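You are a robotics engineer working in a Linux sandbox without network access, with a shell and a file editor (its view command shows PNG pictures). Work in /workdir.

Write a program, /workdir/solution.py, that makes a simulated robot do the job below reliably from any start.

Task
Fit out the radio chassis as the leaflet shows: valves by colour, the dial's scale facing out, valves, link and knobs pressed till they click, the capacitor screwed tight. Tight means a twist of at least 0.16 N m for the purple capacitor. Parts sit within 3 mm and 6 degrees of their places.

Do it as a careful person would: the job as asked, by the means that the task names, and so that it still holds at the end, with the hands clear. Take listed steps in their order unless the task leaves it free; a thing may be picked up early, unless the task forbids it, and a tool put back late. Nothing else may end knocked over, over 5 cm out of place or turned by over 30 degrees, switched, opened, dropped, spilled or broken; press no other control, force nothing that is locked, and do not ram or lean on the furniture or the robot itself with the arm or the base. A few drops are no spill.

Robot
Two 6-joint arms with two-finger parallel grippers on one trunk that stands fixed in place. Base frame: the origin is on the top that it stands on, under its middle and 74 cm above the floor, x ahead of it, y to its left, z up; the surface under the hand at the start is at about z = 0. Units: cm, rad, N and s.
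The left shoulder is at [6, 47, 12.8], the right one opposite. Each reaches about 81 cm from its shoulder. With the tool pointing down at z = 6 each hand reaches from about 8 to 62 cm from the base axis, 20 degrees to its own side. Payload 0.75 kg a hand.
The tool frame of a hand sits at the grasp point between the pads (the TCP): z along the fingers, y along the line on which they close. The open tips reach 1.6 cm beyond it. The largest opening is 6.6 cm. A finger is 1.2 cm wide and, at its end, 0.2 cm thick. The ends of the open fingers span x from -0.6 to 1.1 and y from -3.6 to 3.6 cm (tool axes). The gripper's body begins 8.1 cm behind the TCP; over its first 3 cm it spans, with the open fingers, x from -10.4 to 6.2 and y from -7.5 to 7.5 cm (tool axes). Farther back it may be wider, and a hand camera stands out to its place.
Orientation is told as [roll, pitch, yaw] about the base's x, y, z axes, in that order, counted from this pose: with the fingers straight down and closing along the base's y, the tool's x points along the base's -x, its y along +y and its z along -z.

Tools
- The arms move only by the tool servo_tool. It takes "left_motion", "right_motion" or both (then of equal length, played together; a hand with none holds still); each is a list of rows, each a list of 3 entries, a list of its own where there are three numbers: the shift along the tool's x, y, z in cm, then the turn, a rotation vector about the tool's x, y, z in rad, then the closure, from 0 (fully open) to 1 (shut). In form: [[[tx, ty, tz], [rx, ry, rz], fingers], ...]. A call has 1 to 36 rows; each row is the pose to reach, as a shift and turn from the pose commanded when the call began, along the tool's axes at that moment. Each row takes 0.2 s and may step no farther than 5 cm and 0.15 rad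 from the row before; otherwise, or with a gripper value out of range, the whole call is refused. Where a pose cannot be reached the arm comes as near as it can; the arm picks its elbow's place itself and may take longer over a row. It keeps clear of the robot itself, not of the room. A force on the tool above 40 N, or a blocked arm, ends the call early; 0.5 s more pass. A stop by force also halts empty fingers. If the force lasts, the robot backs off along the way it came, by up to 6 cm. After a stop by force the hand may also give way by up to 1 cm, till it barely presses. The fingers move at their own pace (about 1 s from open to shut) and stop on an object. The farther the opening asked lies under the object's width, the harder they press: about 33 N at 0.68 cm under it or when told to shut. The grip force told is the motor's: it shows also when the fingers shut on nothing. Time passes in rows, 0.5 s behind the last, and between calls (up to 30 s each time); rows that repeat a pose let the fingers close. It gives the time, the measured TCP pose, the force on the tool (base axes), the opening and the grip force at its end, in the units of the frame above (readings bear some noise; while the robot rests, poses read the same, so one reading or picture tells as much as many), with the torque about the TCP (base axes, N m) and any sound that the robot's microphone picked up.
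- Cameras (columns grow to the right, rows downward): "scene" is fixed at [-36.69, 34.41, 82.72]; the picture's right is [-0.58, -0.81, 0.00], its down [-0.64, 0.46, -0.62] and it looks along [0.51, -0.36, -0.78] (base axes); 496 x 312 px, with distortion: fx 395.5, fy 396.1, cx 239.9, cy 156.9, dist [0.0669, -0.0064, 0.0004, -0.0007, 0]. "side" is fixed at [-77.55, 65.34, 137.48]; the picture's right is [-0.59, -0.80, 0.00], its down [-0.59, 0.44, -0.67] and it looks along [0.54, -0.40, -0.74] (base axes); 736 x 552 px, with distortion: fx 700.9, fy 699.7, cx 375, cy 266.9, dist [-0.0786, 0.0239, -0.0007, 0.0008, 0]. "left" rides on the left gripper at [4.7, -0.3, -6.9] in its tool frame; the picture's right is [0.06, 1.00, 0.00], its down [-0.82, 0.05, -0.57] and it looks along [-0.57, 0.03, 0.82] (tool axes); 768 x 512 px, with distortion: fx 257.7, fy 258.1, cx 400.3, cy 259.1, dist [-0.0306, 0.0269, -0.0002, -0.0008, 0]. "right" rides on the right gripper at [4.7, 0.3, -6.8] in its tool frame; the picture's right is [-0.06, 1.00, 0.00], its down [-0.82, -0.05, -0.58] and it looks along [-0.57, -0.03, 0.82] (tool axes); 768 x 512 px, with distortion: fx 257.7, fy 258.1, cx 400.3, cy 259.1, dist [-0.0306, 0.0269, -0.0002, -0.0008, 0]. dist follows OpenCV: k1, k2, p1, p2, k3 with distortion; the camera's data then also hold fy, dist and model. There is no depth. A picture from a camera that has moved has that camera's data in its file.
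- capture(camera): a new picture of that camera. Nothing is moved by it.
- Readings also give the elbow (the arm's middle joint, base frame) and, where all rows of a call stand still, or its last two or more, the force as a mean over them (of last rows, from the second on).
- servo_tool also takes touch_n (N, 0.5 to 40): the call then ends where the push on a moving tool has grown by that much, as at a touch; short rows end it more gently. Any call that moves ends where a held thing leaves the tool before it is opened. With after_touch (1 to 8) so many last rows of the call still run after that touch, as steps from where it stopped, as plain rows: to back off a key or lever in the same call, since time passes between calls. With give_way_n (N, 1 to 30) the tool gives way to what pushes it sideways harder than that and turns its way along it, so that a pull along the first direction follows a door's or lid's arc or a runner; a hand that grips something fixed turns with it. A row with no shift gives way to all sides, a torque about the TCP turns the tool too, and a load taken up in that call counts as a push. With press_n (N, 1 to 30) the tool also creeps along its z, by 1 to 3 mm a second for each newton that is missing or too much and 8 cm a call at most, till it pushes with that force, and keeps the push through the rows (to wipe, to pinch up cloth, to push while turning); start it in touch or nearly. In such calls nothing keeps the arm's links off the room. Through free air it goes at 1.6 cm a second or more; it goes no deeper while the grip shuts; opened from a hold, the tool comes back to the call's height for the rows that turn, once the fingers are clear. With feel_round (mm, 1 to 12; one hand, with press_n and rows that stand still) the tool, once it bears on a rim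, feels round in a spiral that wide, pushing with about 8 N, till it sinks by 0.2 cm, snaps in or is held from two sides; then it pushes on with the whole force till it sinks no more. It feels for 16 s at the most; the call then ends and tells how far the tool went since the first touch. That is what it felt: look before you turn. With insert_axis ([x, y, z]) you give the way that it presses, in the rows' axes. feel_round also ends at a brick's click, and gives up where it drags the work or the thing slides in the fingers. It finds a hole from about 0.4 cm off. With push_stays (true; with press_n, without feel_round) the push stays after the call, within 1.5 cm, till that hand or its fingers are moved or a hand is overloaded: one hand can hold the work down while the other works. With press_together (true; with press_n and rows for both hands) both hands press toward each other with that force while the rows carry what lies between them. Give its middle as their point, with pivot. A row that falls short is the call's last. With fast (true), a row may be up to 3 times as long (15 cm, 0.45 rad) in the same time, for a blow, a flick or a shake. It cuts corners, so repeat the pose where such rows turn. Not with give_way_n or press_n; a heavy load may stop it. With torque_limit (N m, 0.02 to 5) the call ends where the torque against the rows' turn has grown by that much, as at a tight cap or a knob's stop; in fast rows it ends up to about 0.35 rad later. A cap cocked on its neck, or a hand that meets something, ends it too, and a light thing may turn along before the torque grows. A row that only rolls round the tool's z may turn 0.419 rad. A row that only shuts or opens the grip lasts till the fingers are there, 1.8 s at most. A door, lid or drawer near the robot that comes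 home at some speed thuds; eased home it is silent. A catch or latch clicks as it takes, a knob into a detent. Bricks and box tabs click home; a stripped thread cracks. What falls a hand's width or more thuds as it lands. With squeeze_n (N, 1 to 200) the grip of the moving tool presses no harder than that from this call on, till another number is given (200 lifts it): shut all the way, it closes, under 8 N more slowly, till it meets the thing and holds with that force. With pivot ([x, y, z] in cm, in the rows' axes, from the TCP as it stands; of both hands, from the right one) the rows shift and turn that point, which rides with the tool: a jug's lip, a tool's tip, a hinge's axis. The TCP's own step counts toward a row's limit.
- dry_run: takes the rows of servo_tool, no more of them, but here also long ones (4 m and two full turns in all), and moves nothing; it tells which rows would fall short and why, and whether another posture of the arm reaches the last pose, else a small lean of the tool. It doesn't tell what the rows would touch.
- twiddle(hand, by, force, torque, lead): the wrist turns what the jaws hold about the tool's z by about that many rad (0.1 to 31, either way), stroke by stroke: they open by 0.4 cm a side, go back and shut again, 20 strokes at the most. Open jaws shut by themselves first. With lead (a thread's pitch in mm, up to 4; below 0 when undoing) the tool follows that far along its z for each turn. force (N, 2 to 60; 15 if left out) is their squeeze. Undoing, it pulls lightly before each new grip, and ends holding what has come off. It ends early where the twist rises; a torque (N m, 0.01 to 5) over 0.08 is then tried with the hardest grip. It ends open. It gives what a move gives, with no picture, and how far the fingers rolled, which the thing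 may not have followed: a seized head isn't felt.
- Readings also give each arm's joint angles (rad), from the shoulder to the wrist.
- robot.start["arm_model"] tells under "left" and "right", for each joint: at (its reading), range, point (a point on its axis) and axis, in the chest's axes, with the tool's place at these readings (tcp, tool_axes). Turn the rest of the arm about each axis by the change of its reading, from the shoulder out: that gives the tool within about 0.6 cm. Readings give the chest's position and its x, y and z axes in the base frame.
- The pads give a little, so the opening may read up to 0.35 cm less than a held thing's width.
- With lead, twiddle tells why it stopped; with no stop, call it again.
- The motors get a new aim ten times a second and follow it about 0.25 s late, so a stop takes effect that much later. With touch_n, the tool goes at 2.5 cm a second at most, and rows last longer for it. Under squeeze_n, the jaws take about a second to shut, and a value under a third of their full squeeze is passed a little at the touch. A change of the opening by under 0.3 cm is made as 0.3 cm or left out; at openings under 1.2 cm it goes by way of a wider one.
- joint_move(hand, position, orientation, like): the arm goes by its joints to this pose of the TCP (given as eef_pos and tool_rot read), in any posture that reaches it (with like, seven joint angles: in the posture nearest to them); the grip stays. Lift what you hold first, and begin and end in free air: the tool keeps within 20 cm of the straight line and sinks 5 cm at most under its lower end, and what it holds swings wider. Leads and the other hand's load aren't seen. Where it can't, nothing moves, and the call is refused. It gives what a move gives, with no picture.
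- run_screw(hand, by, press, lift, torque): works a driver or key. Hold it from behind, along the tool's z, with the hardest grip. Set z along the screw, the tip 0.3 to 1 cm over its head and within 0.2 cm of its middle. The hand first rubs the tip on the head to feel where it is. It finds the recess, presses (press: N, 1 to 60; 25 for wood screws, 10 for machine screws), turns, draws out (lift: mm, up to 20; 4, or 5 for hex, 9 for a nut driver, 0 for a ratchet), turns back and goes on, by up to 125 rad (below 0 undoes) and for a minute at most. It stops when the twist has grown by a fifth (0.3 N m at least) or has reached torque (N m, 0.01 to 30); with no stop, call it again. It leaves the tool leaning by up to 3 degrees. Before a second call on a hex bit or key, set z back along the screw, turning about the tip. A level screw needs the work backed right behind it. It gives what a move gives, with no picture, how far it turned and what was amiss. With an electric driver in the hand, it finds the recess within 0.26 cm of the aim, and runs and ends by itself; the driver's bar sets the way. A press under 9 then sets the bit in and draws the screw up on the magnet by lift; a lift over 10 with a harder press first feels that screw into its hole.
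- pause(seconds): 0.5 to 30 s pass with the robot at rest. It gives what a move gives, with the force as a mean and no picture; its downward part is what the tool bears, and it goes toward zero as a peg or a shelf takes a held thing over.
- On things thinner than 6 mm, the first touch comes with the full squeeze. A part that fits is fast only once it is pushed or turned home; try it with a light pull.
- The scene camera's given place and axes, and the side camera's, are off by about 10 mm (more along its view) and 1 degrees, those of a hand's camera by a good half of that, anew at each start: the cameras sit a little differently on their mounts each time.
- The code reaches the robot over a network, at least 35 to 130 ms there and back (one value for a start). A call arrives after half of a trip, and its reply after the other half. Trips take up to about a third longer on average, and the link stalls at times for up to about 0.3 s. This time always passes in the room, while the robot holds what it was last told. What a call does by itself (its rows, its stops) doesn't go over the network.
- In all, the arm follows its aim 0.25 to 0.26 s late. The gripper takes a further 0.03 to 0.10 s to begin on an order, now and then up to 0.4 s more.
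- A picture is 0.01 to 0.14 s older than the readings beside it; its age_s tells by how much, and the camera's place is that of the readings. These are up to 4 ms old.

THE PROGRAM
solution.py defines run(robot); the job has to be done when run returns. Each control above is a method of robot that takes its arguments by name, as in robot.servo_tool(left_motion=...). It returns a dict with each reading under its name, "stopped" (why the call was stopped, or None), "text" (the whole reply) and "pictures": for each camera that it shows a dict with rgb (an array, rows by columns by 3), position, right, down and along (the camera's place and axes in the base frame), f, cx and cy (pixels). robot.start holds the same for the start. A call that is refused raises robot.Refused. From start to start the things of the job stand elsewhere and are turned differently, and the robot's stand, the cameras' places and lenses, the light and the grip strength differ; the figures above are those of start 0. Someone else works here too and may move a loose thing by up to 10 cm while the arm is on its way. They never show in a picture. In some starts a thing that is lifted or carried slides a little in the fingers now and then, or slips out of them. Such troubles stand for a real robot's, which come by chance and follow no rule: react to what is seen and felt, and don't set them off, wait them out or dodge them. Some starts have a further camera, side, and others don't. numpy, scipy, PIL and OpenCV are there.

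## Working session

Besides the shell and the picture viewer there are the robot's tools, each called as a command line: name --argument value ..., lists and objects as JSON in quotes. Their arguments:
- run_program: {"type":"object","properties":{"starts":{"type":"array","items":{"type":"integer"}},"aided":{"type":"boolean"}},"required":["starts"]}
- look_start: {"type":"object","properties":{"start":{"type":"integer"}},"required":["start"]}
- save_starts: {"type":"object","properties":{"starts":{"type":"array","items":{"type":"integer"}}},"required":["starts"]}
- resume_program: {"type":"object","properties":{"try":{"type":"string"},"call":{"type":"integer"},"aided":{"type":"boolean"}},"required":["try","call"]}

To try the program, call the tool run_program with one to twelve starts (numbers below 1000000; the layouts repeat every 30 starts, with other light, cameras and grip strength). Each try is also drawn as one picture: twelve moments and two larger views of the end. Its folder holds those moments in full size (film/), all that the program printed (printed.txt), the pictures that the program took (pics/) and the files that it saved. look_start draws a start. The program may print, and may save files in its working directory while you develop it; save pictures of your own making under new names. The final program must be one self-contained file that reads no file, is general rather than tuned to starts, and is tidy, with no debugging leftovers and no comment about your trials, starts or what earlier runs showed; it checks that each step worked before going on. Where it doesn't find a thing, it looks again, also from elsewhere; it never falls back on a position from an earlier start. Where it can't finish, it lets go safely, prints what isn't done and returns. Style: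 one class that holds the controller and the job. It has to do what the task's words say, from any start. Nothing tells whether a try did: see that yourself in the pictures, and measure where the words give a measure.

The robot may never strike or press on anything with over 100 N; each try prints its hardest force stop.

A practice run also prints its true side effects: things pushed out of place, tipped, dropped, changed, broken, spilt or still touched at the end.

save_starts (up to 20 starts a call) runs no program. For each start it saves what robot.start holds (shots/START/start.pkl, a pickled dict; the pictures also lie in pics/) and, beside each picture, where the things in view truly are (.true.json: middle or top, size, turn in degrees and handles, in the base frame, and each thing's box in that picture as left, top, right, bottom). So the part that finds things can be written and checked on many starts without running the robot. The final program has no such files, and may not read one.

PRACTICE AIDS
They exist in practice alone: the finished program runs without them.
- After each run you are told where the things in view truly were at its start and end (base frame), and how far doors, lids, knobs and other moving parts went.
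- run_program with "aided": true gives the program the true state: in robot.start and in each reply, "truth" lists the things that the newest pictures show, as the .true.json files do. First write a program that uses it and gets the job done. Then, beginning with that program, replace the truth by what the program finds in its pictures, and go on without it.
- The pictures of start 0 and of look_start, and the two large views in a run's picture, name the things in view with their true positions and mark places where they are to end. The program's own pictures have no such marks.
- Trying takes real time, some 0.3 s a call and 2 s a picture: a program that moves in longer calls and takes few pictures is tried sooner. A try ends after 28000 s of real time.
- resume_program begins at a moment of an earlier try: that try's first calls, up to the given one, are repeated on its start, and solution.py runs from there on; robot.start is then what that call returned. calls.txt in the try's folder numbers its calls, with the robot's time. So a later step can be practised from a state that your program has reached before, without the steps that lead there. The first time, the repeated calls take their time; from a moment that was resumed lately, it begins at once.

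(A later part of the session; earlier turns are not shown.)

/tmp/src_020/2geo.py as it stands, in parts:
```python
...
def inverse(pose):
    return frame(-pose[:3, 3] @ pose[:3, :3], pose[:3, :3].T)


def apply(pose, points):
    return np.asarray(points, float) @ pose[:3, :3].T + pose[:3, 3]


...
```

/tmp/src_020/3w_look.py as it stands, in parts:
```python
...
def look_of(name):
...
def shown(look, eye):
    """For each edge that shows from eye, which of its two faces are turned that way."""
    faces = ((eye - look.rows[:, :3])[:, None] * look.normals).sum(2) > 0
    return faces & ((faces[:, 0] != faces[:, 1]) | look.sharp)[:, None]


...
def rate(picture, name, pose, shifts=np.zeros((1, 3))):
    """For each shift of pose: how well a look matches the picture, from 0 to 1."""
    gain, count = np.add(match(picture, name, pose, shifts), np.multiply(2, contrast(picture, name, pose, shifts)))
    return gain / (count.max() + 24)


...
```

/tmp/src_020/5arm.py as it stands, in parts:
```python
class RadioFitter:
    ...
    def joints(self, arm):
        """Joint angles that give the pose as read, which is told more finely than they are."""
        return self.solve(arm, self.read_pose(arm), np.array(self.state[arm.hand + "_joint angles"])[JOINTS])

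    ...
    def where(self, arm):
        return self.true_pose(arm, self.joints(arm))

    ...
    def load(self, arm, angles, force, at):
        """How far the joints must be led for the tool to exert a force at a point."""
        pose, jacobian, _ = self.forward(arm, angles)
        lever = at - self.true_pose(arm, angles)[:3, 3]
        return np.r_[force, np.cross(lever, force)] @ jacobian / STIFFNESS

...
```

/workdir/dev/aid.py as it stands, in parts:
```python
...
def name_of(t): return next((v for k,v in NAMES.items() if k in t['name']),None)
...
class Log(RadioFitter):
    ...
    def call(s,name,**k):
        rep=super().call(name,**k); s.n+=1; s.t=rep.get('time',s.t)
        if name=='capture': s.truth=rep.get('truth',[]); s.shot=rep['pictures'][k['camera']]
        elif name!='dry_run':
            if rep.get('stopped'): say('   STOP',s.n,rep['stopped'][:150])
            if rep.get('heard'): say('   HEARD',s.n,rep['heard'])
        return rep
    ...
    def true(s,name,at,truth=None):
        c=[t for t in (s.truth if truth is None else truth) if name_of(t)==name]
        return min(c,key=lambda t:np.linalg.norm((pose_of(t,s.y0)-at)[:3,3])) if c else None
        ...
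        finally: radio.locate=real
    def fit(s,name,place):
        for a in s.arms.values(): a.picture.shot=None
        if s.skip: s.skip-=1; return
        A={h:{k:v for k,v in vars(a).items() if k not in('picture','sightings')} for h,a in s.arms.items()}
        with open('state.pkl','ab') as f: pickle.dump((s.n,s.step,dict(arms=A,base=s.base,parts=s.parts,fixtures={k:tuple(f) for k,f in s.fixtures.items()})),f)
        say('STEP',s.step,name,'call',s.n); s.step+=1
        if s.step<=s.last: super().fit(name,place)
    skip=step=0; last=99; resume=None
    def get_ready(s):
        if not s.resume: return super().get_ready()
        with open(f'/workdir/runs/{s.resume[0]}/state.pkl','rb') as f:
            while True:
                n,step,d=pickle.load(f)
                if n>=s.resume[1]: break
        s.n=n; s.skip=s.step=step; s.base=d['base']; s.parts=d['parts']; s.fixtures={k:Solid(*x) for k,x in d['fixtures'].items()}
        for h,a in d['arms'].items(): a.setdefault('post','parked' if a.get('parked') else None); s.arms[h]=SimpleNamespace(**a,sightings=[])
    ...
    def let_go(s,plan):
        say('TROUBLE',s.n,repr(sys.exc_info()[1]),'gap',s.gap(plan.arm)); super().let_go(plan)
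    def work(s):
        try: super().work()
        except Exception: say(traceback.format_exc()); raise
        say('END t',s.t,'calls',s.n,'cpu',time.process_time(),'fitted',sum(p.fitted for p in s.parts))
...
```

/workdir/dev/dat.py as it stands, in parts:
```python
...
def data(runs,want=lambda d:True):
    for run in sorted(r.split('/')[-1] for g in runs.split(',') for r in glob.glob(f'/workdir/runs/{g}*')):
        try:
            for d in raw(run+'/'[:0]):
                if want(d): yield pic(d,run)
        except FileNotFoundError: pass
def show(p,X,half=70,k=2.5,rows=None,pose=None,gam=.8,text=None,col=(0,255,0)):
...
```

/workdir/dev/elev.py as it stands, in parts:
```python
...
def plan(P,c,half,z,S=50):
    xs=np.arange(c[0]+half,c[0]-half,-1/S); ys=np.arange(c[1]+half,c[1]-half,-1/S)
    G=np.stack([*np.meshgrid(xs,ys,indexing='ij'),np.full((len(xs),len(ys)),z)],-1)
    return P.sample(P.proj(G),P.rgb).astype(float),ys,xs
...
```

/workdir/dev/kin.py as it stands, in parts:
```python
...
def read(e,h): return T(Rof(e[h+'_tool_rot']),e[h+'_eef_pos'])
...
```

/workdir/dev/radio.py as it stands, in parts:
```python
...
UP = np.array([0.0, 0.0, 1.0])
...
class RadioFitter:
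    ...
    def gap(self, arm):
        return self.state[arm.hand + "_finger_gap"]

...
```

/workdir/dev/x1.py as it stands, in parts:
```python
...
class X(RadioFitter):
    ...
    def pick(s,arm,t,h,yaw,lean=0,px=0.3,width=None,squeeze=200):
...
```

```bash
cd /workdir/runs; awk '/^STEP 3 /,/^STEP 9 /' 020_start67/say.txt | grep -v "look\|refer" | cut -c1-170 | head -150
```

```text
STEP 3 link call 239
PLAN link left lean 0.28 yaw 45/-75 cost 3.6 from [-0.64 24.5   0.9 ] call 242 t 396 cpu 0.4/44
   held 253 free 0.43 shift [-0.07  0.01  0.02] lean [-0.   0.1  0. ] true-est [ 0.13 -0.07  0.09] tilt 0 gap 2.35
   held 256 over 0.27 shift [ 0.06 -0.05 -0.03] lean [-0.1 -0.   0. ] true-est [ 0.03  0.   -0.02] tilt 1 gap 2.35
   held 261 over 0.34 shift [ 0.08 -0.37  0.05] lean [-0.1 -9.1  0. ] true-est [-0.18  0.38  0.05] tilt 0 gap 2.35
   held 264 over 0.25 shift [-0.01  0.04  0.02] lean [-0.1 -9.   0. ] true-est [-0.02  0.14 -0.18] tilt 9 gap 2.35
      sink False to 5.05 off [0.13 0.01] z 5.48
   seat False [0.13 0.01 0.98] force [-0.3, -1.0, 12.2]
   held 270 over 0.26 shift [ 0.01 -0.01  0.07] lean [-0.1 -9.   0. ] true-est [-0.11  0.13 -0.12] tilt 9 gap 2.35
   held 273 over 0.21 shift [ 0.01  0.04 -0.01] lean [-0.1 -9.   0. ] true-est [-0.08  0.11 -0.19] tilt 10 gap 2.35
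      sink False to 5.05 off [-0.01  0.03] z 5.46
   seat False [-0.01  0.03  0.96] force [-1.2, 0.9, 11.6]
   held 277 over 0.26 shift [ 0.   -0.01  0.06] lean [-0.1 -8.9  0. ] true-est [-0.11  0.04 -0.23] tilt 13 gap 2.35
   held 282 over 0.31 shift [-0.    0.04 -0.04] lean [-0.1 -8.9  0. ] true-est [-0.05  0.06 -0.24] tilt 12 gap 2.35
   held 287 over 0.25 shift [0.01 0.04 0.  ] lean [-0.1 -8.9  0. ] true-est [-0.02  0.09 -0.26] tilt 13 gap 2.35
      sink False to 5.05 off [-0.02 -0.14] z 5.53
   seat False [-0.02 -0.14  1.03] force [3.2, -9.6, 1.5]
   held 294 over 0.32 shift [-0.03 -0.02 -0.  ] lean [-0.1 -8.9  0. ] true-est [-0.08  0.08 -0.33] tilt 12 gap 2.35
   held 299 over 0.27 shift [ 0.01  0.01 -0.01] lean [-0.1 -8.9  0.1] true-est [-0.02  0.09 -0.27] tilt 12 gap 2.35
   held 303 over 0.28 shift [-0.02 -0.02 -0.01] lean [-0.1 -8.9  0.1] true-est [-0.06  0.09 -0.25] tilt 12 gap 2.35
      sink False to 5.05 off [-0.01 -0.2 ] z 5.49
   seat False [-0.01 -0.2   0.99] force [1.0, -1.3, 13.2]
   held 311 over 0.31 shift [-0.   -0.03  0.05] lean [-0.1 -8.9  0.1] true-est [-0.09  0.06 -0.26] tilt 13 gap 2.35
   held 316 over 0.31 shift [ 0.02  0.03 -0.03] lean [-0.1 -8.9  0.1] true-est [-0.    0.05 -0.31] tilt 14 gap 2.35
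      sink True to 5.05 off [ 0.11 -0.1 ] z 4.9
      press 8 [ 0.11 -0.09  0.26] [0.0, -1.6, 13.5]
      press 13 [ 0.11 -0.09  0.25] [1.1, -4.3, 19.4]
      press 17 [ 0.11 -0.08  0.24] [2.7, -7.7, 26.7]
      press 21 [ 0.1  -0.07  0.22] [2.2, -6.6, 27.0]
   HEARD 326 snap
      press 25 [ 0.01  0.31 -0.47] [3.7, -7.6, 32.0]
      press 4 [-0.    0.3  -0.46] [1.6, -0.5, 15.1]
   seat True [-0.    0.3  -0.46] force [1.6, -0.5, 15.1]
   HOME link True 0.33 [0. 0. 0.] true-est [0. 0. 0.] tilt 0
STEP 4 yellow call 330
PLAN yellow left lean 0.15 yaw -45/-45 cost 1.3 from [ 4.87 37.27  0.9 ] call 332 t 480 cpu 0.8/48
   held 343 free 0.42 shift [-0.06  0.17  0.02] lean [-0.1  0.2  0. ] true-est [ 0.01 -0.28 -0.22] tilt 0 gap 2.78
   held 345 over 0.48 shift [ 0.01 -0.04 -0.09] lean [-0.  -0.2  0. ] true-est [ 0.05 -0.04  0.07] tilt 0 gap 2.78
   held 350 over 0.48 shift [ 0.03 -0.01  0.01] lean [ 0.  -0.3 -0. ] true-est [ 0.06 -0.04 -0.03] tilt 0 gap 2.78
      sink True to 5.05 off [-0.05  0.02] z 5.31
      press 8 [-0.04  0.06  0.58] [1.8, -2.2, 5.7]
      press 13 [-0.06  0.08  0.39] [0.8, -2.3, 13.5]
      press 17 [-0.04  0.07  0.18] [2.0, -4.0, 15.9]
   HEARD 359 snap
      press 21 [-0.07  0.09 -0.06] [1.2, -5.1, 25.1]
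      press 4 [-0.07  0.07 -0.05] [1.0, -2.2, 12.8]
   seat True [-0.07  0.07 -0.05] force [1.0, -2.2, 12.8]
   HOME yellow True 0.30 [0. 0. 0.] true-est [-0.   0.  -0.1] tilt 0
STEP 5 green call 363
PLAN green left lean -0.00 yaw -60/-90 cost 0.3 from [-1.19 37.04  0.9 ] call 365 t 520 cpu 0.6/49
   held 375 free 0.48 shift [0.06 0.06 0.11] lean [-0.1 -0.   0. ] true-est [ 0.02 -0.1  -0.11] tilt 0 gap 2.61
   held 377 over 0.48 shift [ 0.06  0.03 -0.04] lean [-0.2 -0.  -0. ] true-est [ 0.06 -0.11 -0.07] tilt 0 gap 2.61
   held 382 over 0.48 shift [-0.01  0.02  0.01] lean [-0.1  0.   0. ] true-est [-0.02 -0.05 -0.04] tilt 0 gap 2.61
      sink True to 5.05 off [-0.02  0.25] z 5.18
      press 8 [-0.02  0.25  0.42] [0.7, -2.1, 15.7]
      press 13 [-0.02  0.24  0.33] [-0.5, 0.8, 20.4]
   HEARD 390 snap
      press 17 [-0.01  0.26 -0.04] [1.6, -4.9, 23.6]
      press 4 [-0.03  0.25 -0.03] [0.9, 0.1, 12.2]
   seat True [-0.03  0.25 -0.03] force [0.9, 0.1, 12.2]
   HOME green True 0.25 [0. 0. 0.] true-est [-0.   0.1 -0.1] tilt 2
STEP 6 red call 394
PLAN red left lean -0.00 yaw -15/-90 cost 0.2 from [-1.  30.7  0.9] call 396 t 556 cpu 0.5/51
   held 406 free 0.47 shift [-0.01  0.06  0.1 ] lean [0.  0.1 0. ] true-est [ 0.1  -0.08 -0.15] tilt 0 gap 2.61
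   held 408 over 0.49 shift [ 0.07 -0.03  0.01] lean [ 0.   0.2 -0. ] true-est [ 0.02 -0.11 -0.04] tilt 0 gap 2.61
   held 410 over 0.51 shift [-0.01  0.05 -0.01] lean [ 0.1  0.2 -0. ] true-est [-0.01 -0.03 -0.11] tilt 0 gap 2.61
      sink True to 5.05 off [-0.01  0.09] z 5.17
      press 8 [-0.01  0.09  0.55] [0.3, -0.7, 11.3]
      press 13 [0.01 0.08 0.4 ] [-0.7, -2.5, 17.5]
      press 17 [-0.01  0.09  0.19] [0.4, -3.2, 17.4]
   HEARD 416 snap
      press 21 [ 0.03  0.12 -0.01] [0.5, -4.7, 26.1]
      press 4 [ 0.02  0.11 -0.  ] [-0.7, -0.7, 14.8]
   seat True [ 0.02  0.11 -0.  ] force [-0.7, -0.7, 14.8]
   HOME red True 0.30 [0. 0. 0.] true-est [-0.  0.  0.] tilt 0
STEP 7 white call 420
PLAN white left lean 0.46 yaw -45/-60 cost 3.4 from [ 5.33 31.14  0.9 ] call 422 t 590 cpu 0.3/52
   held 435 free 0.45 shift [-0.01  0.02 -0.  ] lean [ 0.3 -0.1 -0.2] true-est [ 0.02 -0.15 -0.3 ] tilt 1 gap 2.75
   held 437 over 0.49 shift [ 0.03 -0.02 -0.08] lean [ 0.6  0.4 -0.3] true-est [ 0.15 -0.06 -0.09] tilt 1 gap 2.73
   held 442 over 0.51 shift [-0.    0.01  0.04] lean [ 0.6  0.5 -0.3] true-est [ 0.1  -0.11  0.02] tilt 0 gap 2.73
      sink True to 5.05 off [-0.07  0.06] z 5.29
      press 8 [-0.06  0.05  0.53] [1.9, -4.7, 11.3]
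      press 13 [-0.08  0.05  0.38] [-0.2, -1.8, 15.8]
      press 17 [-0.08  0.06  0.07] [1.1, -5.6, 19.2]
   HEARD 452 snap
      press 21 [-0.09  0.07 -0.09] [1.0, -3.0, 27.9]
      press 4 [-0.1   0.07 -0.08] [-1.0, 0.2, 10.2]
   seat True [-0.1   0.07 -0.08] force [-1.0, 0.2, 10.2]
   HOME white True 0.29 [0. 0. 0.] true-est [-0.  0.  0.] tilt 0
STEP 8 blue call 456
PLAN blue left lean 0.28 yaw -45/-75 cost 1.0 from [ 5.49 24.84  0.9 ] call 458 t 632 cpu 0.5/54
   held 470 free 0.48 shift [ 0.06  0.07 -0.06] lean [ 0.   0.4 -0. ] true-est [-0.09 -0.12 -0.07] tilt 0 gap 2.61
   held 472 over 0.48 shift [-0.02 -0.    0.05] lean [ 0.1 -0.3 -0. ] true-est [ 0.03 -0.   -0.02] tilt 0 gap 2.61
   held 477 over 0.51 shift [-0.02  0.01 -0.  ] lean [ 0.1 -0.4 -0. ] true-est [ 0.06 -0.08  0.02] tilt 0 gap 2.61
      sink True to 5.05 off [-0.01  0.03] z 5.26
      press 8 [-0.03  0.05  0.47] [0.9, -4.8, 13.1]
      press 13 [-0.03  0.07  0.34] [0.4, -2.7, 17.4]
   HEARD 486 snap
      press 17 [-0.04  0.11 -0.06] [-0.2, 0.2, 16.8]
      press 4 [-0.05  0.1  -0.06] [-0.1, -1.1, 13.3]
   seat True [-0.05  0.1  -0.06] force [-0.1, -1.1, 13.3]
   HOME blue True 0.41 [0. 0. 0.] true-est [-0.  0.  0.] tilt 0
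STEP 9 shield call 490
```

```bash
cd /workdir/dev; cat > x3.py <<'E'
from dat import *
ims=[]
for p in data('020_start67',lambda d:d.get('name')=='link' and d['tag'] in('held','over') and d['n']<266):
    t=[t for t in p.truth if name_of(t)=='link'][0]; L=look_of('link'); q=p.guess
    rows=L.rows[shown(L,(inverse(q)@p.pose)[:3,3]).any(1)]
    ims.append(show(p,apply(q,2*UP),half=90,k=2.2,rows=rows,pose=q,text=f'{p.n} {rate(p,"link",q)[0]:.2f}',gam=.6))
cv2.imwrite('/tmp/a.png',np.hstack(ims))
E
python x3.py
python - <<'E'
import re
s=open('/workdir/dev/aid.py').read()
s=s.replace("""        say('TROUBLE',s.n,repr(sys.exc_info()[1]),'gap',s.gap(plan.arm)); super().let_go(plan)""","""        a=plan.arm; say('TROUBLE',s.n,repr(sys.exc_info()[1]),'gap',s.gap(a),'off pick',(s.where(a)-plan.pick@plan.grasp)[:3,3],'joints',s.joints(a),'lead',a.lead*100,'force',s.state[a.hand+'_contact_force']); super().let_go(plan)""")
s=s.replace("""            if rep.get('heard')""","""            if s.verbose: say('      CALL',s.n,name,re.sub(r'\\s+',' ',rep['text'])[:s.verbose])
            if rep.get('heard')""").replace("skip=step=0;","skip=step=verbose=0;")
open('/workdir/dev/aid.py','w').write(s)
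E
cat > /workdir/solution.py <<'E'
import sys; sys.path.insert(0,'/workdir/dev')
from aid import *
Log.resume=('020_start89',368); Log.last=6; Log.verbose=700
def run(robot): Log(robot).work()
E
```

```text
(no output)
```

View /tmp/a.png

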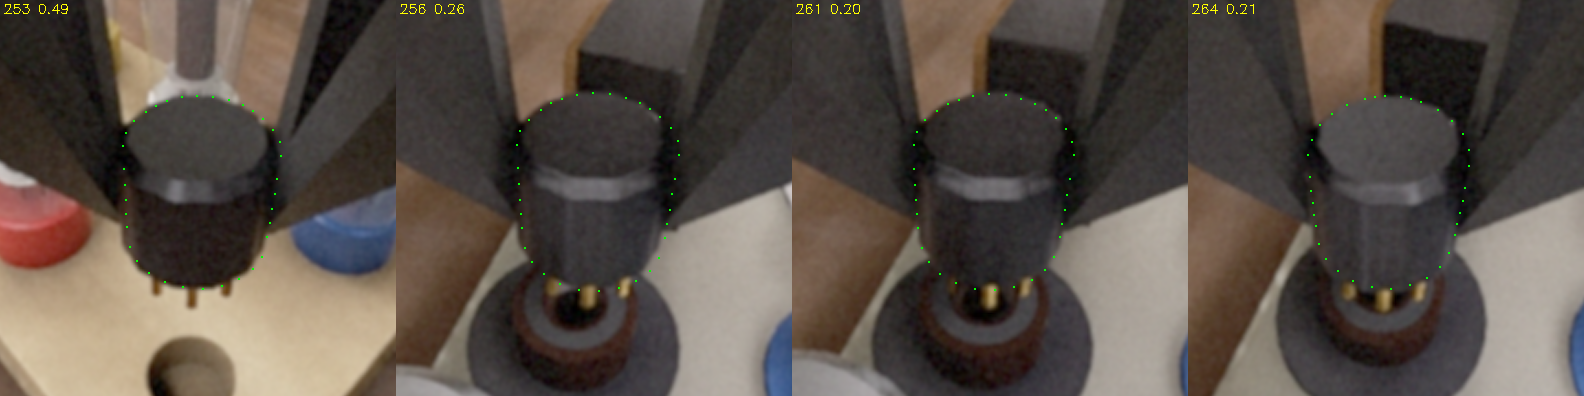

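resume_program --try "020_start89" --call 368 --aided true

```text
start 89: the program ran to its end; ended at 620 s after 52 calls; force stops 0; side effects: none; picture: runs/021_start89/film.png
truly, at the start (base frame, cm): copper valve shield middle [0.6, 30.9, 3.3], turned -123.0 degrees; square coil can middle [24.9, -20.8, 2.9], turned -72.0 degrees; square coil can middle [35.1, -27.4, 2.9], turned -72.0 degrees; tuning dial plate middle [17.4, -23.6, 3.4], turned -105.0 degrees; red radio valve middle [18.5, 34.7, 4.8], turned -96.0 degrees; yellow radio valve middle [25.3, 40.2, 5.4], turned -96.0 degrees; green radio valve middle [19.2, 40.9, 4.5], turned -96.0 degrees; blue radio valve middle [24.0, 27.9, 5.2], turned -96.0 degrees; white radio valve middle [24.7, 34.1, 5.8], turned -96.0 degrees; voltage link middle [17.8, 28.5, 2.5], turned -96.0 degrees; purple capacitor middle [16.4, -38.5, 3.0], turned -110.0 degrees; radio knob middle [2.0, -18.1, 1.0], turned -96.0 degrees; radio knob middle [3.4, -23.2, 1.0], turned -66.0 degrees; radio knob middle [9.9, -19.8, 1.0], turned -62.0 degrees; valve block middle [21.6, 34.4, 1.0], turned -96.0 degrees; radio loudspeaker middle [53.0, 53.0, 3.4], turned -75.0 degrees
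truly, at the end (base frame, cm): copper valve shield middle [0.6, 30.9, 3.3], turned -123.0 degrees; square coil can middle [25.8, 18.0, 7.1], turned 0.0 degrees; square coil can middle [25.8, 11.6, 7.1], turned -90.0 degrees; tuning dial plate middle [17.4, -23.6, 3.4], turned -105.0 degrees; red radio valve middle [18.5, 34.7, 4.8], turned -96.0 degrees; yellow radio valve middle [19.3, 11.2, 9.1], turned -171.0 degrees; green radio valve middle [19.4, 5.0, 8.1], turned 159.0 degrees; blue radio valve middle [24.0, 27.9, 5.2], turned -96.0 degrees; white radio valve middle [24.7, 34.1, 5.8], turned -96.0 degrees; voltage link middle [25.8, -0.4, 6.1], turned 128.0 degrees; purple capacitor middle [25.8, 5.4, 7.4], turned -170.0 degrees; radio knob middle [2.0, -18.1, 1.0], turned -96.0 degrees; radio knob middle [3.4, -23.2, 1.0], turned -66.0 degrees; radio knob middle [9.9, -19.8, 1.0], turned -62.0 degrees; valve block middle [21.6, 34.4, 1.0], turned -96.0 degrees; dial block middle [17.4, -23.6, 1.0], turned -105.0 degrees
The chassis is fitted out.
```

```bash
cd /workdir; head -40 runs/021_start89/say.txt | cut -c1-900
```

```text
STEP 5 green call 371
PLAN green left lean -0.00 yaw -60/-90 cost 0.4 from [ 0.11 35.99  0.9 ] call 374 t 0 cpu 0.6/1
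      CALL 375 servo_tool time: 557.2 left_eef_pos: [19.04, 11.11, 17.7] left_tool_rot: [-0.03, -0.005, -0.553] left_contact_force: [0.4, -0.8, -1.6] left_mean force: [0.14, -0.91, -2.74] left_moment: [-0.09, -0.11, -0.01] left_finger_gap: 4.42 left_grasp_force: 0.1 left_joint angles: [1.211, 0.072, 0.0, 1.655, 0.021, 1.393, 0.654] left_elbow: [8.8, 39.4, 42.28] right_eef_pos: [23.55, -43.94, 24.32] right_tool_rot: [-0.045, -0.005, 0.038] right_contact_force: [-0.1, -0.9, 0.3] right_mean force: [0.1, 0.1, -0.13] right_moment: [0.02, 0.0, -0.04] right_finger_gap: 4.56 right_grasp_force: 0.1 right_joint angles: [0.222, -0.599, 0.0, 2.058, -0.045, 1.686, 0.178] right_elbow: [-5.71, -49.59, 40.89] left joints allow a tur
      CALL 376 servo_tool time: 561.3 left_eef_pos: [19.05, 40.04, 11.86] left_tool_rot: [-0.023, -0.029, -1.061] left_contact_force: [2.7, -1.6, 0.1] left_mean force: [2.86, -1.47, 0.49] left_moment: [0.0, -0.14, -0.01] left_finger_gap: 4.42 left_grasp_force: 0.2 left_joint angles: [0.443, -0.684, 0.0, 2.525, 0.037, 1.29, -0.628] left_elbow: [-7.0, 53.21, 39.8] right_eef_pos: [23.55, -43.94, 24.32] right_tool_rot: [-0.045, -0.005, 0.038] right_contact_force: [-1.1, 0.7, 0.0] right_mean force: [0.14, -0.06, -0.09] right_moment: [0.03, -0.04, -0.04] right_finger_gap: 4.56 right_grasp_force: 0.1 right_joint angles: [0.222, -0.599, 0.0, 2.058, -0.045, 1.686, 0.178] right_elbow: [-5.71, -49.59, 40.89] left joints allow a
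   look 377 1.2 0.42 shift [0.12 0.17 0.01] true-est [-0.13 -0.26 -0.01] tilt 0
      CALL 378 servo_tool time: 564.9 left_eef_pos: [19.22, 40.49, 6.85] left_tool_rot: [-0.021, -0.026, -1.047] left_contact_force: [1.0, -0.1, 2.0] left_moment: [0.08, 0.11, -0.01] left_finger_gap: 4.42 left_grasp_force: 0.2 left_joint angles: [0.414, -0.595, 0.0, 2.658, 0.037, 1.072, -0.651] left_elbow: [-4.88, 51.8, 41.0] left hand out of reach, approached as far as the arm can: row 8 (row 8: the arm would meet the robot's body; short by 0.8 cm and 0.0 rad) right_eef_pos: [23.55, -43.94, 24.32] right_tool_rot: [-0.045, -0.005, 0.038] right_contact_force: [-0.3, 1.1, 0.8] right_moment: [-0.02, 0.0, 0.01] right_finger_gap: 4.56 right_grasp_force: 0.2 right_joint angles: [0.222, -0.599, 0.0, 2.058, -0.045, 1.686, 0.
      CALL 379 servo_tool time: 565.7 left_eef_pos: [19.21, 40.49, 6.84] left_tool_rot: [-0.021, -0.026, -1.047] left_contact_force: [0.1, -1.1, 2.4] left_moment: [0.09, 0.16, 0.0] left_finger_gap: 4.42 left_grasp_force: 0.1 left_joint angles: [0.414, -0.595, 0.0, 2.658, 0.037, 1.072, -0.651] left_elbow: [-4.88, 51.8, 41.0] left hand out of reach, approached as far as the arm can: row 1 (row 1: the arm would meet the robot's body; short by 1.2 cm and 0.0 rad) right_eef_pos: [23.55, -43.94, 24.32] right_tool_rot: [-0.045, -0.005, 0.038] right_contact_force: [-0.3, 0.4, -0.6] right_moment: [0.04, 0.01, -0.01] right_finger_gap: 4.56 right_grasp_force: 0.0 right_joint angles: [0.222, -0.599, 0.0, 2.058, -0.045, 1.686, 0.
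      CALL 380 servo_tool time: 566.5 left_eef_pos: [19.2, 40.5, 6.83] left_tool_rot: [-0.021, -0.026, -1.047] left_contact_force: [0.1, -0.3, 2.2] left_moment: [0.1, 0.09, 0.01] left_finger_gap: 4.42 left_grasp_force: 0.0 left_joint angles: [0.414, -0.595, 0.0, 2.658, 0.037, 1.07, -0.651] left_elbow: [-4.88, 51.8, 41.0] left hand out of reach, approached as far as the arm can: row 1 (row 1: the arm would meet the robot's body; short by 1.2 cm and 0.0 rad) right_eef_pos: [23.55, -43.94, 24.32] right_tool_rot: [-0.045, -0.005, 0.038] right_contact_force: [-0.4, 1.0, -0.7] right_moment: [-0.01, 0.0, 0.0] right_finger_gap: 4.56 right_grasp_force: 0.1 right_joint angles: [0.222, -0.599, 0.0, 2.058, -0.045, 1.686, 0.178] 
      CALL 381 servo_tool time: 567.2 left_eef_pos: [19.19, 40.5, 6.81] left_tool_rot: [-0.021, -0.026, -1.047] left_contact_force: [-0.7, -0.7, 3.0] left_moment: [0.1, 0.09, -0.02] left_finger_gap: 4.42 left_grasp_force: 0.0 left_joint angles: [0.414, -0.595, 0.0, 2.658, 0.037, 1.07, -0.651] left_elbow: [-4.88, 51.8, 41.0] left hand out of reach, approached as far as the arm can: row 1 (row 1: the arm would meet the robot's body; short by 1.1 cm and 0.0 rad) right_eef_pos: [23.55, -43.94, 24.32] right_tool_rot: [-0.045, -0.005, 0.038] right_contact_force: [-1.0, -0.1, -0.3] right_moment: [0.0, 0.02, 0.01] right_finger_gap: 4.56 right_grasp_force: 0.1 right_joint angles: [0.222, -0.599, 0.0, 2.058, -0.045, 1.686, 0.1
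      CALL 382 servo_tool time: 568.0 left_eef_pos: [19.18, 40.5, 6.8] left_tool_rot: [-0.023, -0.025, -1.047] left_contact_force: [0.0, -0.3, 1.3] left_moment: [0.09, 0.12, -0.02] left_finger_gap: 4.42 left_grasp_force: 0.0 left_joint angles: [0.414, -0.593, 0.0, 2.66, 0.037, 1.07, -0.651] left_elbow: [-4.88, 51.8, 41.0] left hand out of reach, approached as far as the arm can: row 1 (row 1: the arm would meet the robot's body; short by 1.1 cm and 0.0 rad) right_eef_pos: [23.55, -43.94, 24.32] right_tool_rot: [-0.045, -0.005, 0.038] right_contact_force: [-0.1, 0.6, 0.0] right_moment: [0.01, -0.01, -0.02] right_finger_gap: 4.56 right_grasp_force: 0.1 right_joint angles: [0.222, -0.599, 0.0, 2.058, -0.045, 1.686, 0.17
TROUBLE 382 Trouble('the hand does not get down to the green') gap 4.42 off pick [-0.04  0.13  1.09] joints [ 0.41 -0.59  2.66  0.04  1.07 -0.65] lead [ 0.25  0.5   0.87  0.2  -0.35  0.3 ] force [0.0, -0.3, 1.3]
      CALL 383 servo_tool time: 569.0 left_eef_pos: [19.17, 40.5, 6.79] left_tool_rot: [-0.023, -0.025, -1.047] left_contact_force: [-1.0, 0.1, 1.3] left_mean force: [0.09, -0.44, 2.06] left_moment: [0.09, 0.07, -0.06] left_finger_gap: 4.42 left_grasp_force: 0.0 left_joint angles: [0.414, -0.593, 0.0, 2.66, 0.037, 1.07, -0.651] left_elbow: [-4.88, 51.8, 41.0] right_eef_pos: [23.55, -43.94, 24.32] right_tool_rot: [-0.045, -0.005, 0.038] right_contact_force: [-0.2, 0.2, -0.1] right_mean force: [0.17, -0.2, -0.19] right_moment: [0.03, -0.01, -0.02] right_finger_gap: 4.56 right_grasp_force: 0.1 right_joint angles: [0.222, -0.599, 0.0, 2.058, -0.045, 1.686, 0.178] right_elbow: [-5.71, -49.59, 40.89] left joints allow a tu
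      CALL 384 servo_tool time: 570.8 left_eef_pos: [19.35, 40.23, 11.78] left_tool_rot: [-0.022, -0.028, -1.045] left_contact_force: [0.8, -0.2, -2.3] left_moment: [-0.1, -0.1, 0.03] left_finger_gap: 4.42 left_grasp_force: 0.0 left_joint angles: [0.422, -0.674, 0.0, 2.522, 0.037, 1.285, -0.635] left_elbow: [-6.8, 52.8, 39.99] right_eef_pos: [23.55, -43.94, 24.32] right_tool_rot: [-0.045, -0.005, 0.038] right_contact_force: [-0.2, -0.9, 0.2] right_moment: [-0.01, -0.02, -0.01] right_finger_gap: 4.56 right_grasp_force: 0.1 right_joint angles: [0.222, -0.599, 0.0, 2.058, -0.045, 1.686, 0.178] right_elbow: [-5.71, -49.59, 40.89] left joints allow a turn about the tool's z of: [2.269, -3.665] chest position: [-0.0, 0.0, 
LOOK green 1 Trouble('the hand does not get down to the green')
PLAN green left lean -0.00 yaw 15/-90 cost 1.2 from [ 0.23 36.16  0.91] call 388 t 571 cpu 0.8/2
      CALL 389 servo_tool time: 572.9 left_eef_pos: [19.38, 40.22, 11.82] left_tool_rot: [-0.023, -0.03, -1.047] left_contact_force: [1.0, -0.8, -1.9] left_mean force: [0.4, 0.02, -2.68] left_moment: [-0.11, -0.06, 0.03] left_finger_gap: 4.42 left_grasp_force: 0.1 left_joint angles: [0.422, -0.675, 0.0, 2.52, 0.037, 1.286, -0.635] left_elbow: [-6.9, 52.8, 39.89] right_eef_pos: [23.55, -43.94, 24.32] right_tool_rot: [-0.045, -0.005, 0.038] right_contact_force: [0.5, -0.4, 0.2] right_mean force: [-0.31, -0.18, -0.06] right_moment: [0.03, 0.01, 0.01] right_finger_gap: 4.56 right_grasp_force: 0.1 right_joint angles: [0.222, -0.599, 0.0, 2.058, -0.045, 1.686, 0.178] right_elbow: [-5.71, -49.59, 40.89] left joints allow a 
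      CALL 390 servo_tool time: 579.1 left_eef_pos: [19.37, 40.76, 11.95] left_tool_rot: [-0.037, 0.014, 0.25] left_contact_force: [1.2, -1.2, 0.2] left_mean force: [2.05, -0.86, 0.87] left_moment: [-0.01, 0.0, 0.01] left_finger_gap: 4.42 left_grasp_force: 0.1 left_joint angles: [0.384, -0.686, 0.0, 2.522, 0.04, 1.295, 0.621] left_elbow: [-7.39, 52.4, 39.79] right_eef_pos: [23.55, -43.94, 24.32] right_tool_rot: [-0.045, -0.005, 0.038] right_contact_force: [-0.2, -0.2, -0.6] right_mean force: [-0.09, -0.08, 0.13] right_moment: [0.0, 0.0, 0.0] right_finger_gap: 4.56 right_grasp_force: 0.0 right_joint angles: [0.222, -0.599, 0.0, 2.058, -0.045, 1.686, 0.178] right_elbow: [-5.71, -49.59, 40.89] left joints allow a turn a
   look 391 1.2 0.44 shift [-0.12 -0.17  0.02] true-est [-0.01 -0.09 -0.03] tilt 0
      CALL 392 servo_tool time: 582.4 left_eef_pos: [19.51, 40.62, 6.19] left_tool_rot: [-0.028, 0.012, 0.267] left_contact_force: [-0.8, -0.8, 1.6] left_moment: [0.08, 0.16, -0.01] left_finger_gap: 4.42 left_grasp_force: 0.1 left_joint angles: [0.401, -0.569, 0.0, 2.667, 0.035, 1.037, 0.649] left_elbow: [-4.31, 51.4, 41.28] right_eef_pos: [23.55, -43.94, 24.32] right_tool_rot: [-0.045, -0.005, 0.038] right_contact_force: [0.3, 0.1, 0.0] right_moment: [-0.01, -0.02, -0.02] right_finger_gap: 4.56 right_grasp_force: 0.1 right_joint angles: [0.222, -0.599, 0.0, 2.058, -0.045, 1.686, 0.178] right_elbow: [-5.71, -49.59, 40.89] left joints allow a turn about the tool's z of: [1.222, 0.0] chest position: [-0.0, 0.0, 12.8] c
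      CALL 393 servo_tool time: 583.2 left_eef_pos: [19.51, 40.61, 6.16] left_tool_rot: [-0.028, 0.011, 0.267] left_contact_force: [-0.4, 1.9, 2.7] left_moment: [0.07, 0.14, -0.01] left_finger_gap: 4.42 left_grasp_force: 0.0 left_joint angles: [0.4, -0.569, 0.0, 2.669, 0.035, 1.035, 0.649] left_elbow: [-4.31, 51.3, 41.29] left hand out of reach, approached as far as the arm can: row 1 (row 1: the arm would meet the robot's body; short by 0.6 cm and 0.0 rad) right_eef_pos: [23.55, -43.94, 24.32] right_tool_rot: [-0.045, -0.005, 0.038] right_contact_force: [-0.4, -0.3, -0.5] right_moment: [0.0, 0.01, 0.01] right_finger_gap: 4.56 right_grasp_force: 0.0 right_joint angles: [0.222, -0.599, 0.0, 2.058, -0.045, 1.686, 0.178
      CALL 394 servo_tool time: 584.0 left_eef_pos: [19.5, 40.62, 6.15] left_tool_rot: [-0.028, 0.012, 0.267] left_contact_force: [0.3, 0.4, 1.6] left_moment: [0.06, 0.16, -0.01] left_finger_gap: 4.42 left_grasp_force: 0.1 left_joint angles: [0.4, -0.569, 0.0, 2.669, 0.035, 1.033, 0.649] left_elbow: [-4.31, 51.3, 41.29] left hand out of reach, approached as far as the arm can: row 1 (row 1: the arm would meet the robot's body; short by 0.5 cm and 0.0 rad) right_eef_pos: [23.55, -43.94, 24.32] right_tool_rot: [-0.045, -0.005, 0.038] right_contact_force: [-0.4, 0.0, -1.3] right_moment: [0.01, 0.02, 0.02] right_finger_gap: 4.56 right_grasp_force: 0.0 right_joint angles: [0.222, -0.599, 0.0, 2.058, -0.045, 1.686, 0.178] 
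      CALL 395 servo_tool time: 584.8 left_eef_pos: [19.49, 40.62, 6.14] left_tool_rot: [-0.028, 0.012, 0.267] left_contact_force: [-0.6, -0.3, 1.4] left_moment: [0.1, 0.11, -0.05] left_finger_gap: 4.42 left_grasp_force: 0.0 left_joint angles: [0.4, -0.569, 0.0, 2.669, 0.035, 1.033, 0.649] left_elbow: [-4.31, 51.3, 41.29] left hand out of reach, approached as far as the arm can: row 1 (row 1: the arm would meet the robot's body; short by 0.5 cm and 0.0 rad) right_eef_pos: [23.55, -43.94, 24.32] right_tool_rot: [-0.045, -0.005, 0.038] right_contact_force: [-0.2, 0.1, -0.1] right_moment: [-0.01, 0.01, 0.01] right_finger_gap: 4.56 right_grasp_force: 0.0 right_joint angles: [0.222, -0.599, 0.0, 2.058, -0.045, 1.686, 0.17
      CALL 396 servo_tool time: 585.5 left_eef_pos: [19.5, 40.64, 6.13] left_tool_rot: [-0.028, 0.012, 0.267] left_contact_force: [-0.4, -0.2, 1.1] left_moment: [0.11, 0.1, 0.0] left_finger_gap: 4.42 left_grasp_force: 0.0 left_joint angles: [0.4, -0.569, 0.0, 2.669, 0.035, 1.033, 0.649] left_elbow: [-4.31, 51.3, 41.29] left hand out of reach, approached as far as the arm can: row 1 (row 1: the arm would meet the robot's body; short by 0.5 cm and 0.0 rad) right_eef_pos: [23.55, -43.94, 24.32] right_tool_rot: [-0.045, -0.005, 0.038] right_contact_force: [-0.5, -0.5, -0.8] right_moment: [0.01, 0.0, 0.01] right_finger_gap: 4.56 right_grasp_force: 0.1 right_joint angles: [0.222, -0.599, 0.0, 2.058, -0.045, 1.686, 0.178] r
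   look 397 0.45 0.51 shift [-0.03  0.03 -0.01] true-est [ 0.02 -0.12 -0.02] tilt 0
      CALL 398 servo_tool time: 586.5 left_eef_pos: [19.49, 40.64, 6.12] left_tool_rot: [-0.028, 0.012, 0.267] left_contact_force: [0.9, -0.5, 1.9] left_moment: [0.06, 0.1, -0.01] left_finger_gap: 4.42 left_grasp_force: 0.0 left_joint angles: [0.4, -0.569, 0.0, 2.67, 0.035, 1.033, 0.649] left_elbow: [-4.31, 51.3, 41.29] right_eef_pos: [23.55, -43.94, 24.32] right_tool_rot: [-0.045, -0.005, 0.038] right_contact_force: [0.6, -0.3, 0.2] right_moment: [0.01, 0.02, 0.0] right_finger_gap: 4.56 right_grasp_force: 0.0 right_joint angles: [0.222, -0.599, 0.0, 2.058, -0.045, 1.686, 0.178] right_elbow: [-5.71, -49.59, 40.89] left joints allow a turn about the tool's z of: [1.222, 0.0] chest position: [-0.0, 0.0, 12.8] chest axe
      CALL 399 servo_tool time: 587.3 left_eef_pos: [19.49, 40.64, 6.11] left_tool_rot: [-0.028, 0.012, 0.267] left_contact_force: [0.0, 0.0, 1.8] left_moment: [0.07, 0.13, -0.01] left_finger_gap: 4.42 left_grasp_force: 0.1 left_joint angles: [0.4, -0.569, 0.0, 2.67, 0.035, 1.033, 0.649] left_elbow: [-4.31, 51.3, 41.29] left hand out of reach, approached as far as the arm can: row 1 (row 1: the arm would meet the robot's body; short by 0.5 cm and 0.0 rad) right_eef_pos: [23.55, -43.94, 24.32] right_tool_rot: [-0.045, -0.005, 0.038] right_contact_force: [-0.1, -0.2, -0.1] right_moment: [0.02, 0.0, -0.02] right_finger_gap: 4.56 right_grasp_force: 0.1 right_joint angles: [0.222, -0.599, 0.0, 2.058, -0.045, 1.686, 0.178]
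      CALL 400 servo_tool time: 588.1 left_eef_pos: [19.48, 40.64, 6.1] left_tool_rot: [-0.028, 0.012, 0.267] left_contact_force: [0.2, -0.4, 1.2] left_moment: [0.09, 0.1, 0.0] left_finger_gap: 4.42 left_grasp_force: 0.1 left_joint angles: [0.4, -0.569, 0.0, 2.67, 0.035, 1.033, 0.649] left_elbow: [-4.2, 51.29, 41.3] left hand out of reach, approached as far as the arm can: row 1 (row 1: the arm would meet the robot's body; short by 0.4 cm and 0.0 rad) right_eef_pos: [23.55, -43.94, 24.32] right_tool_rot: [-0.045, -0.005, 0.038] right_contact_force: [0.4, 0.6, -0.7] right_moment: [0.0, -0.03, 0.0] right_finger_gap: 4.56 right_grasp_force: 0.1 right_joint angles: [0.222, -0.599, 0.0, 2.058, -0.045, 1.686, 0.178] right_
      CALL 401 servo_tool time: 588.9 left_eef_pos: [19.47, 40.65, 6.09] left_tool_rot: [-0.028, 0.012, 0.267] left_contact_force: [-0.2, 0.2, 1.0] left_moment: [0.05, 0.08, 0.0] left_finger_gap: 4.42 left_grasp_force: 0.1 left_joint angles: [0.4, -0.569, 0.0, 2.67, 0.035, 1.033, 0.649] left_elbow: [-4.2, 51.29, 41.3] left hand out of reach, approached as far as the arm can: row 1 (row 1: the arm would meet the robot's body; short by 0.5 cm and 0.0 rad) right_eef_pos: [23.55, -43.94, 24.32] right_tool_rot: [-0.045, -0.005, 0.038] right_contact_force: [0.3, 0.5, -0.9] right_moment: [-0.02, 0.03, 0.02] right_finger_gap: 4.56 right_grasp_force: 0.1 right_joint angles: [0.222, -0.599, 0.0, 2.058, -0.045, 1.686, 0.178] ri
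      CALL 402 servo_tool time: 590.2 left_eef_pos: [19.47, 40.65, 6.09] left_tool_rot: [-0.028, 0.012, 0.267] left_contact_force: [-0.5, 0.1, 5.2] left_mean force: [0.33, -0.03, 2.87] left_moment: [0.0, 0.14, -0.02] left_finger_gap: 2.59 left_grasp_force: 33.0 left_joint angles: [0.4, -0.569, 0.0, 2.67, 0.035, 1.033, 0.649] left_elbow: [-4.29, 51.28, 41.31] right_eef_pos: [23.55, -43.94, 24.32] right_tool_rot: [-0.045, -0.005, 0.038] right_contact_force: [0.5, 1.7, -0.7] right_mean force: [-0.1, -0.11, 0.02] right_moment: [-0.01, -0.02, 0.01] right_finger_gap: 4.56 right_grasp_force: 0.1 right_joint angles: [0.222, -0.599, 0.0, 2.058, -0.045, 1.686, 0.178] right_elbow: [-5.71, -49.59, 40.89] left joints allow a turn
      CALL 403 servo_tool time: 591.8 left_eef_pos: [19.55, 40.41, 8.15] left_tool_rot: [-0.028, 0.014, 0.269] left_contact_force: [0.5, -0.1, -3.6] left_moment: [-0.08, -0.16, 0.02] left_finger_gap: 2.59 left_grasp_force: 32.9 left_joint angles: [0.41, -0.606, 0.0, 2.616, 0.035, 1.127, 0.663] left_elbow: [-5.19, 51.9, 40.8] right_eef_pos: [23.55, -43.94, 24.32] right_tool_rot: [-0.045, -0.005, 0.038] right_contact_force: [0.0, 0.2, 0.2] right_moment: [0.0, -0.03, -0.02] right_finger_gap: 4.56 right_grasp_force: 0.1 right_joint angles: [0.222, -0.599, 0.0, 2.058, -0.045, 1.686, 0.178] right_elbow: [-5.71, -49.59, 40.89] left joints allow a turn about the tool's z of: [3.665, -2.269] chest position: [-0.0, 0.0, 12.8] 
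      CALL 404 servo_tool time: 593.0 left_eef_pos: [19.46, 40.61, 12.08] left_tool_rot: [-0.034, 0.01, 0.25] left_contact_force: [0.1, -1.2, -3.6] left_moment: [-0.08, -0.1, 0.02] left_finger_gap: 2.59 left_grasp_force: 32.9 left_joint angles: [0.4, -0.682, 0.0, 2.517, 0.035, 1.297, 0.641] left_elbow: [-7.19, 52.6, 39.8] right_eef_pos: [23.55, -43.94, 24.32] right_tool_rot: [-0.045, -0.005, 0.038] right_contact_force: [-0.8, -1.3, 0.0] right_moment: [-0.01, 0.01, 0.02] right_finger_gap: 4.56 right_grasp_force: 0.1 right_joint angles: [0.222, -0.599, 0.0, 2.058, -0.045, 1.686, 0.178] right_elbow: [-5.71, -49.59, 40.89] left joints allow a turn about the tool's z of: [3.665, -2.443] chest position: [-0.0, 0.0, 12.8] c
   held 405 free 0.48 shift [-0.02 -0.03 -0.03] lean [-0.1  0.2  0. ] true-est [ 0.09 -0.19 -0.11] tilt 0 gap 2.59
      CALL 406 servo_tool time: 600.6 left_eef_pos: [18.93, 4.35, 12.53] left_tool_rot: [-0.026, -0.026, -1.586] left_contact_force: [0.0, -0.5, 2.1] left_moment: [0.15, -0.03, -0.02] left_finger_gap: 2.59 left_grasp_force: 33.2 left_joint angles: [1.262, 0.319, 0.0, 1.485, 0.035, 1.323, -0.333] left_elbow: [10.6, 32.7, 39.41] right_eef_pos: [23.55, -43.94, 24.32] right_tool_rot: [-0.045, -0.005, 0.038] right_contact_force: [-0.6, -0.1, 0.5] right_moment: [0.01, 0.02, -0.02] right_finger_gap: 4.56 right_grasp_force: 0.0 right_joint angles: [0.222, -0.599, 0.0, 2.058, -0.045, 1.686, 0.178] right_elbow: [-5.71, -49.59, 40.89] left joints allow a turn about the tool's z of: [2.618, -3.316] chest position: [-0.0, 0.0, 12
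   refer 81 0.81 shift [-0.13 -0.06  0.11] rot [0.03 0.2  0.14]
   held 407 over 0.49 shift [0.12 0.02 0.02] lean [-0.1  0.2  0. ] true-est [ 0.01 -0.07 -0.1 ] tilt 0 gap 2.59
      CALL 408 servo_tool time: 601.6 left_eef_pos: [19.11, 4.4, 11.71] left_tool_rot: [-0.026, -0.026, -1.579] left_contact_force: [0.1, -0.8, 2.3] left_moment: [0.08, 0.07, 0.0] left_finger_gap: 2.59 left_grasp_force: 33.0 left_joint angles: [1.258, 0.325, 0.0, 1.504, 0.035, 1.297, -0.332] left_elbow: [10.71, 32.5, 39.29] right_eef_pos: [23.55, -43.94, 24.32] right_tool_rot: [-0.045, -0.005, 0.038] right_contact_force: [-0.1, 0.5, 0.7] right_moment: [-0.03, 0.02, -0.02] right_finger_gap: 4.56 right_grasp_force: 0.0 right_joint angles: [0.222, -0.599, 0.0, 2.058, -0.045, 1.686, 0.178] right_elbow: [-5.71, -49.59, 40.89] left joints allow a turn about the tool's z of: [2.618, -3.316] chest position: [-0.0, 0.0, 12.8]
      CALL 409 servo_tool time: 602.4 left_eef_pos: [19.17, 4.34, 11.78] left_tool_rot: [-0.025, -0.022, -1.573] left_contact_force: [-0.9, 1.8, -0.1] left_moment: [0.09, 0.02, 0.04] left_finger_gap: 2.59 left_grasp_force: 33.1 left_joint angles: [1.257, 0.33, 0.0, 1.496, 0.031, 1.306, -0.323] left_elbow: [10.7, 32.4, 39.31] right_eef_pos: [23.55, -43.94, 24.32] right_tool_rot: [-0.045, -0.005, 0.038] right_contact_force: [-0.1, -0.2, -0.6] right_moment: [-0.06, 0.01, 0.01] right_finger_gap: 4.56 right_grasp_force: 0.0 right_joint angles: [0.222, -0.599, 0.0, 2.058, -0.045, 1.686, 0.178] right_elbow: [-5.71, -49.59, 40.89] left joints allow a turn about the tool's z of: [2.618, -3.316] chest position: [-0.0, 0.0, 12.
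   refer 76 0.75 shift [-0.05 -0.02  0.  ] rot [-0.03 -0.1  -0.02]
   held 410 over 0.49 shift [ 0.04  0.04 -0.03] lean [0.2 0.3 0. ] true-est [-0.02 -0.1  -0.03] tilt 0 gap 2.59
      CALL 411 servo_tool time: 603.8 left_eef_pos: [19.11, 4.45, 11.17] left_tool_rot: [-0.025, -0.022, -1.576] left_contact_force: [0.2, -0.3, 1.8] left_moment: [0.13, 0.04, -0.02] left_finger_gap: 2.59 left_grasp_force: 32.9 left_joint angles: [1.258, 0.33, 0.0, 1.513, 0.031, 1.283, -0.328] left_elbow: [10.7, 32.4, 39.21] right_eef_pos: [23.55, -43.94, 24.32] right_tool_rot: [-0.045, -0.005, 0.038] right_contact_force: [-0.5, 0.1, 0.3] right_moment: [0.0, -0.01, 0.01] right_finger_gap: 4.56 right_grasp_force: 0.0 right_joint angles: [0.222, -0.599, 0.0, 2.058, -0.045, 1.686, 0.178] right_elbow: [-5.71, -49.59, 40.89] left joints allow a turn about the tool's z of: [2.618, -3.316] chest position: [-0.0, 0.0, 12.8] 
```

```bash
cd /workdir/dev; cat pl.py; python - <<'E'
import pickle,numpy as np
s=pickle.load(open('/workdir/shots/0/start.pkl','rb')); print(np.array(s['arm_model']['right']['range']))
import json,glob
for f in glob.glob('/workdir/shots/0/pics/*scene*.true.json'):
    d=json.load(open(f))
    for t in (d if isinstance(d,list) else d['things']):
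        if 'block' in t['name'] or 'speaker' in t['name']: print(t)
E
```

```text
"""offline planner on all layouts"""
import sys,glob,json,pickle,time; sys.path.insert(0,'/workdir/dev')
from radio import *; import radio; from aid import name_of,pose_of,yaw_of
np.set_printoptions(suppress=True,precision=2,linewidth=200)
def truth(n):
    d={}
    for f in glob.glob(f'/workdir/shots/{n%30}/pics/*.true.json'):
        for t in json.load(open(f))['things']: d[(t['name'],tuple(t['centre']))]=t
    return list(d.values())
class P(RadioFitter):
    def passes(s,arm,path): return True
    def where(s,arm): return arm.now
    def joints(s,arm): return s.angles_for(arm,arm.now)
    def park(s,arm): arm.now=s.base@tool((24,arm.side*44,24))
def make(n,y0=None,seed=None):
    s=P(SimpleNamespace(start=pickle.load(open(f'/workdir/shots/{n%30}/start.pkl','rb')))); T=truth(n)
    if y0 is None: y0=next((t['centre'][1] for t in T if 'chassis' in t['name']),None)
    if y0 is None: y0=Y0[n%30]
    s.y0=y0; s.base=frame((-19,-y0,0))
    for a in s.arms.values():
        if seed is not None: r=np.random.default_rng(seed+n); a.errors=r.normal(size=12)*np.array([0.02, 0.012, 0.012, 0.04, 0.03, 0.07, 0.004, 0.004, 0.004, 0.6, 0.6, 0.15])*.7
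        s.park(a); a.picture=develop(s.robot.start['pictures'][a.hand]); a.picture.whole=a.picture.clear; a.picture.arm=a
    for t in T:
        if name_of(t) and all(np.linalg.norm((p.pose-pose_of(t,y0))[:3,3])>1 for p in s.parts): s.parts.append(SimpleNamespace(name=name_of(t),pose=pose_of(t,y0),fitted=False))
        if 'dial plate' in t['name']: p=pose_of(t,y0); p[2,3]=0; s.fixtures['block']=Solid(p,(4.5,14.5,2))
        if 'leaflet' in t['name']: s.fixtures['leaflet']=Solid(pose_of(t,y0)@frame((-9.65,0,0))@LEANING@frame((0.5,0,0)),(1,42,30))
    return s
Y0={5:0,11:0,15:5,18:0,20:0,21:0,23:10,25:0,26:0,28:0,29:5}
if __name__=='__main__':
    for n in range(30):
        T=truth(n); b=[t for t in T if 'valve block' in t['name']]
        print(n,[t['centre'][:2] for t in T if 'chassis' in t['name']],b and (b[0]['centre'][:2],b[0]['yaw']),[(name_of(t)[:2],*[round(x) for x in t['centre'][:2]]) for t in T if name_of(t) in (*VALVES,'link')])
[[-3.05433  3.05433]
 [-1.81514  1.22173]
 [ 0.       0.     ]
 [ 0.03491  3.10669]
 [-3.05433  3.05433]
 [-1.8326   2.19911]
 [-3.05433  3.05433]]
```

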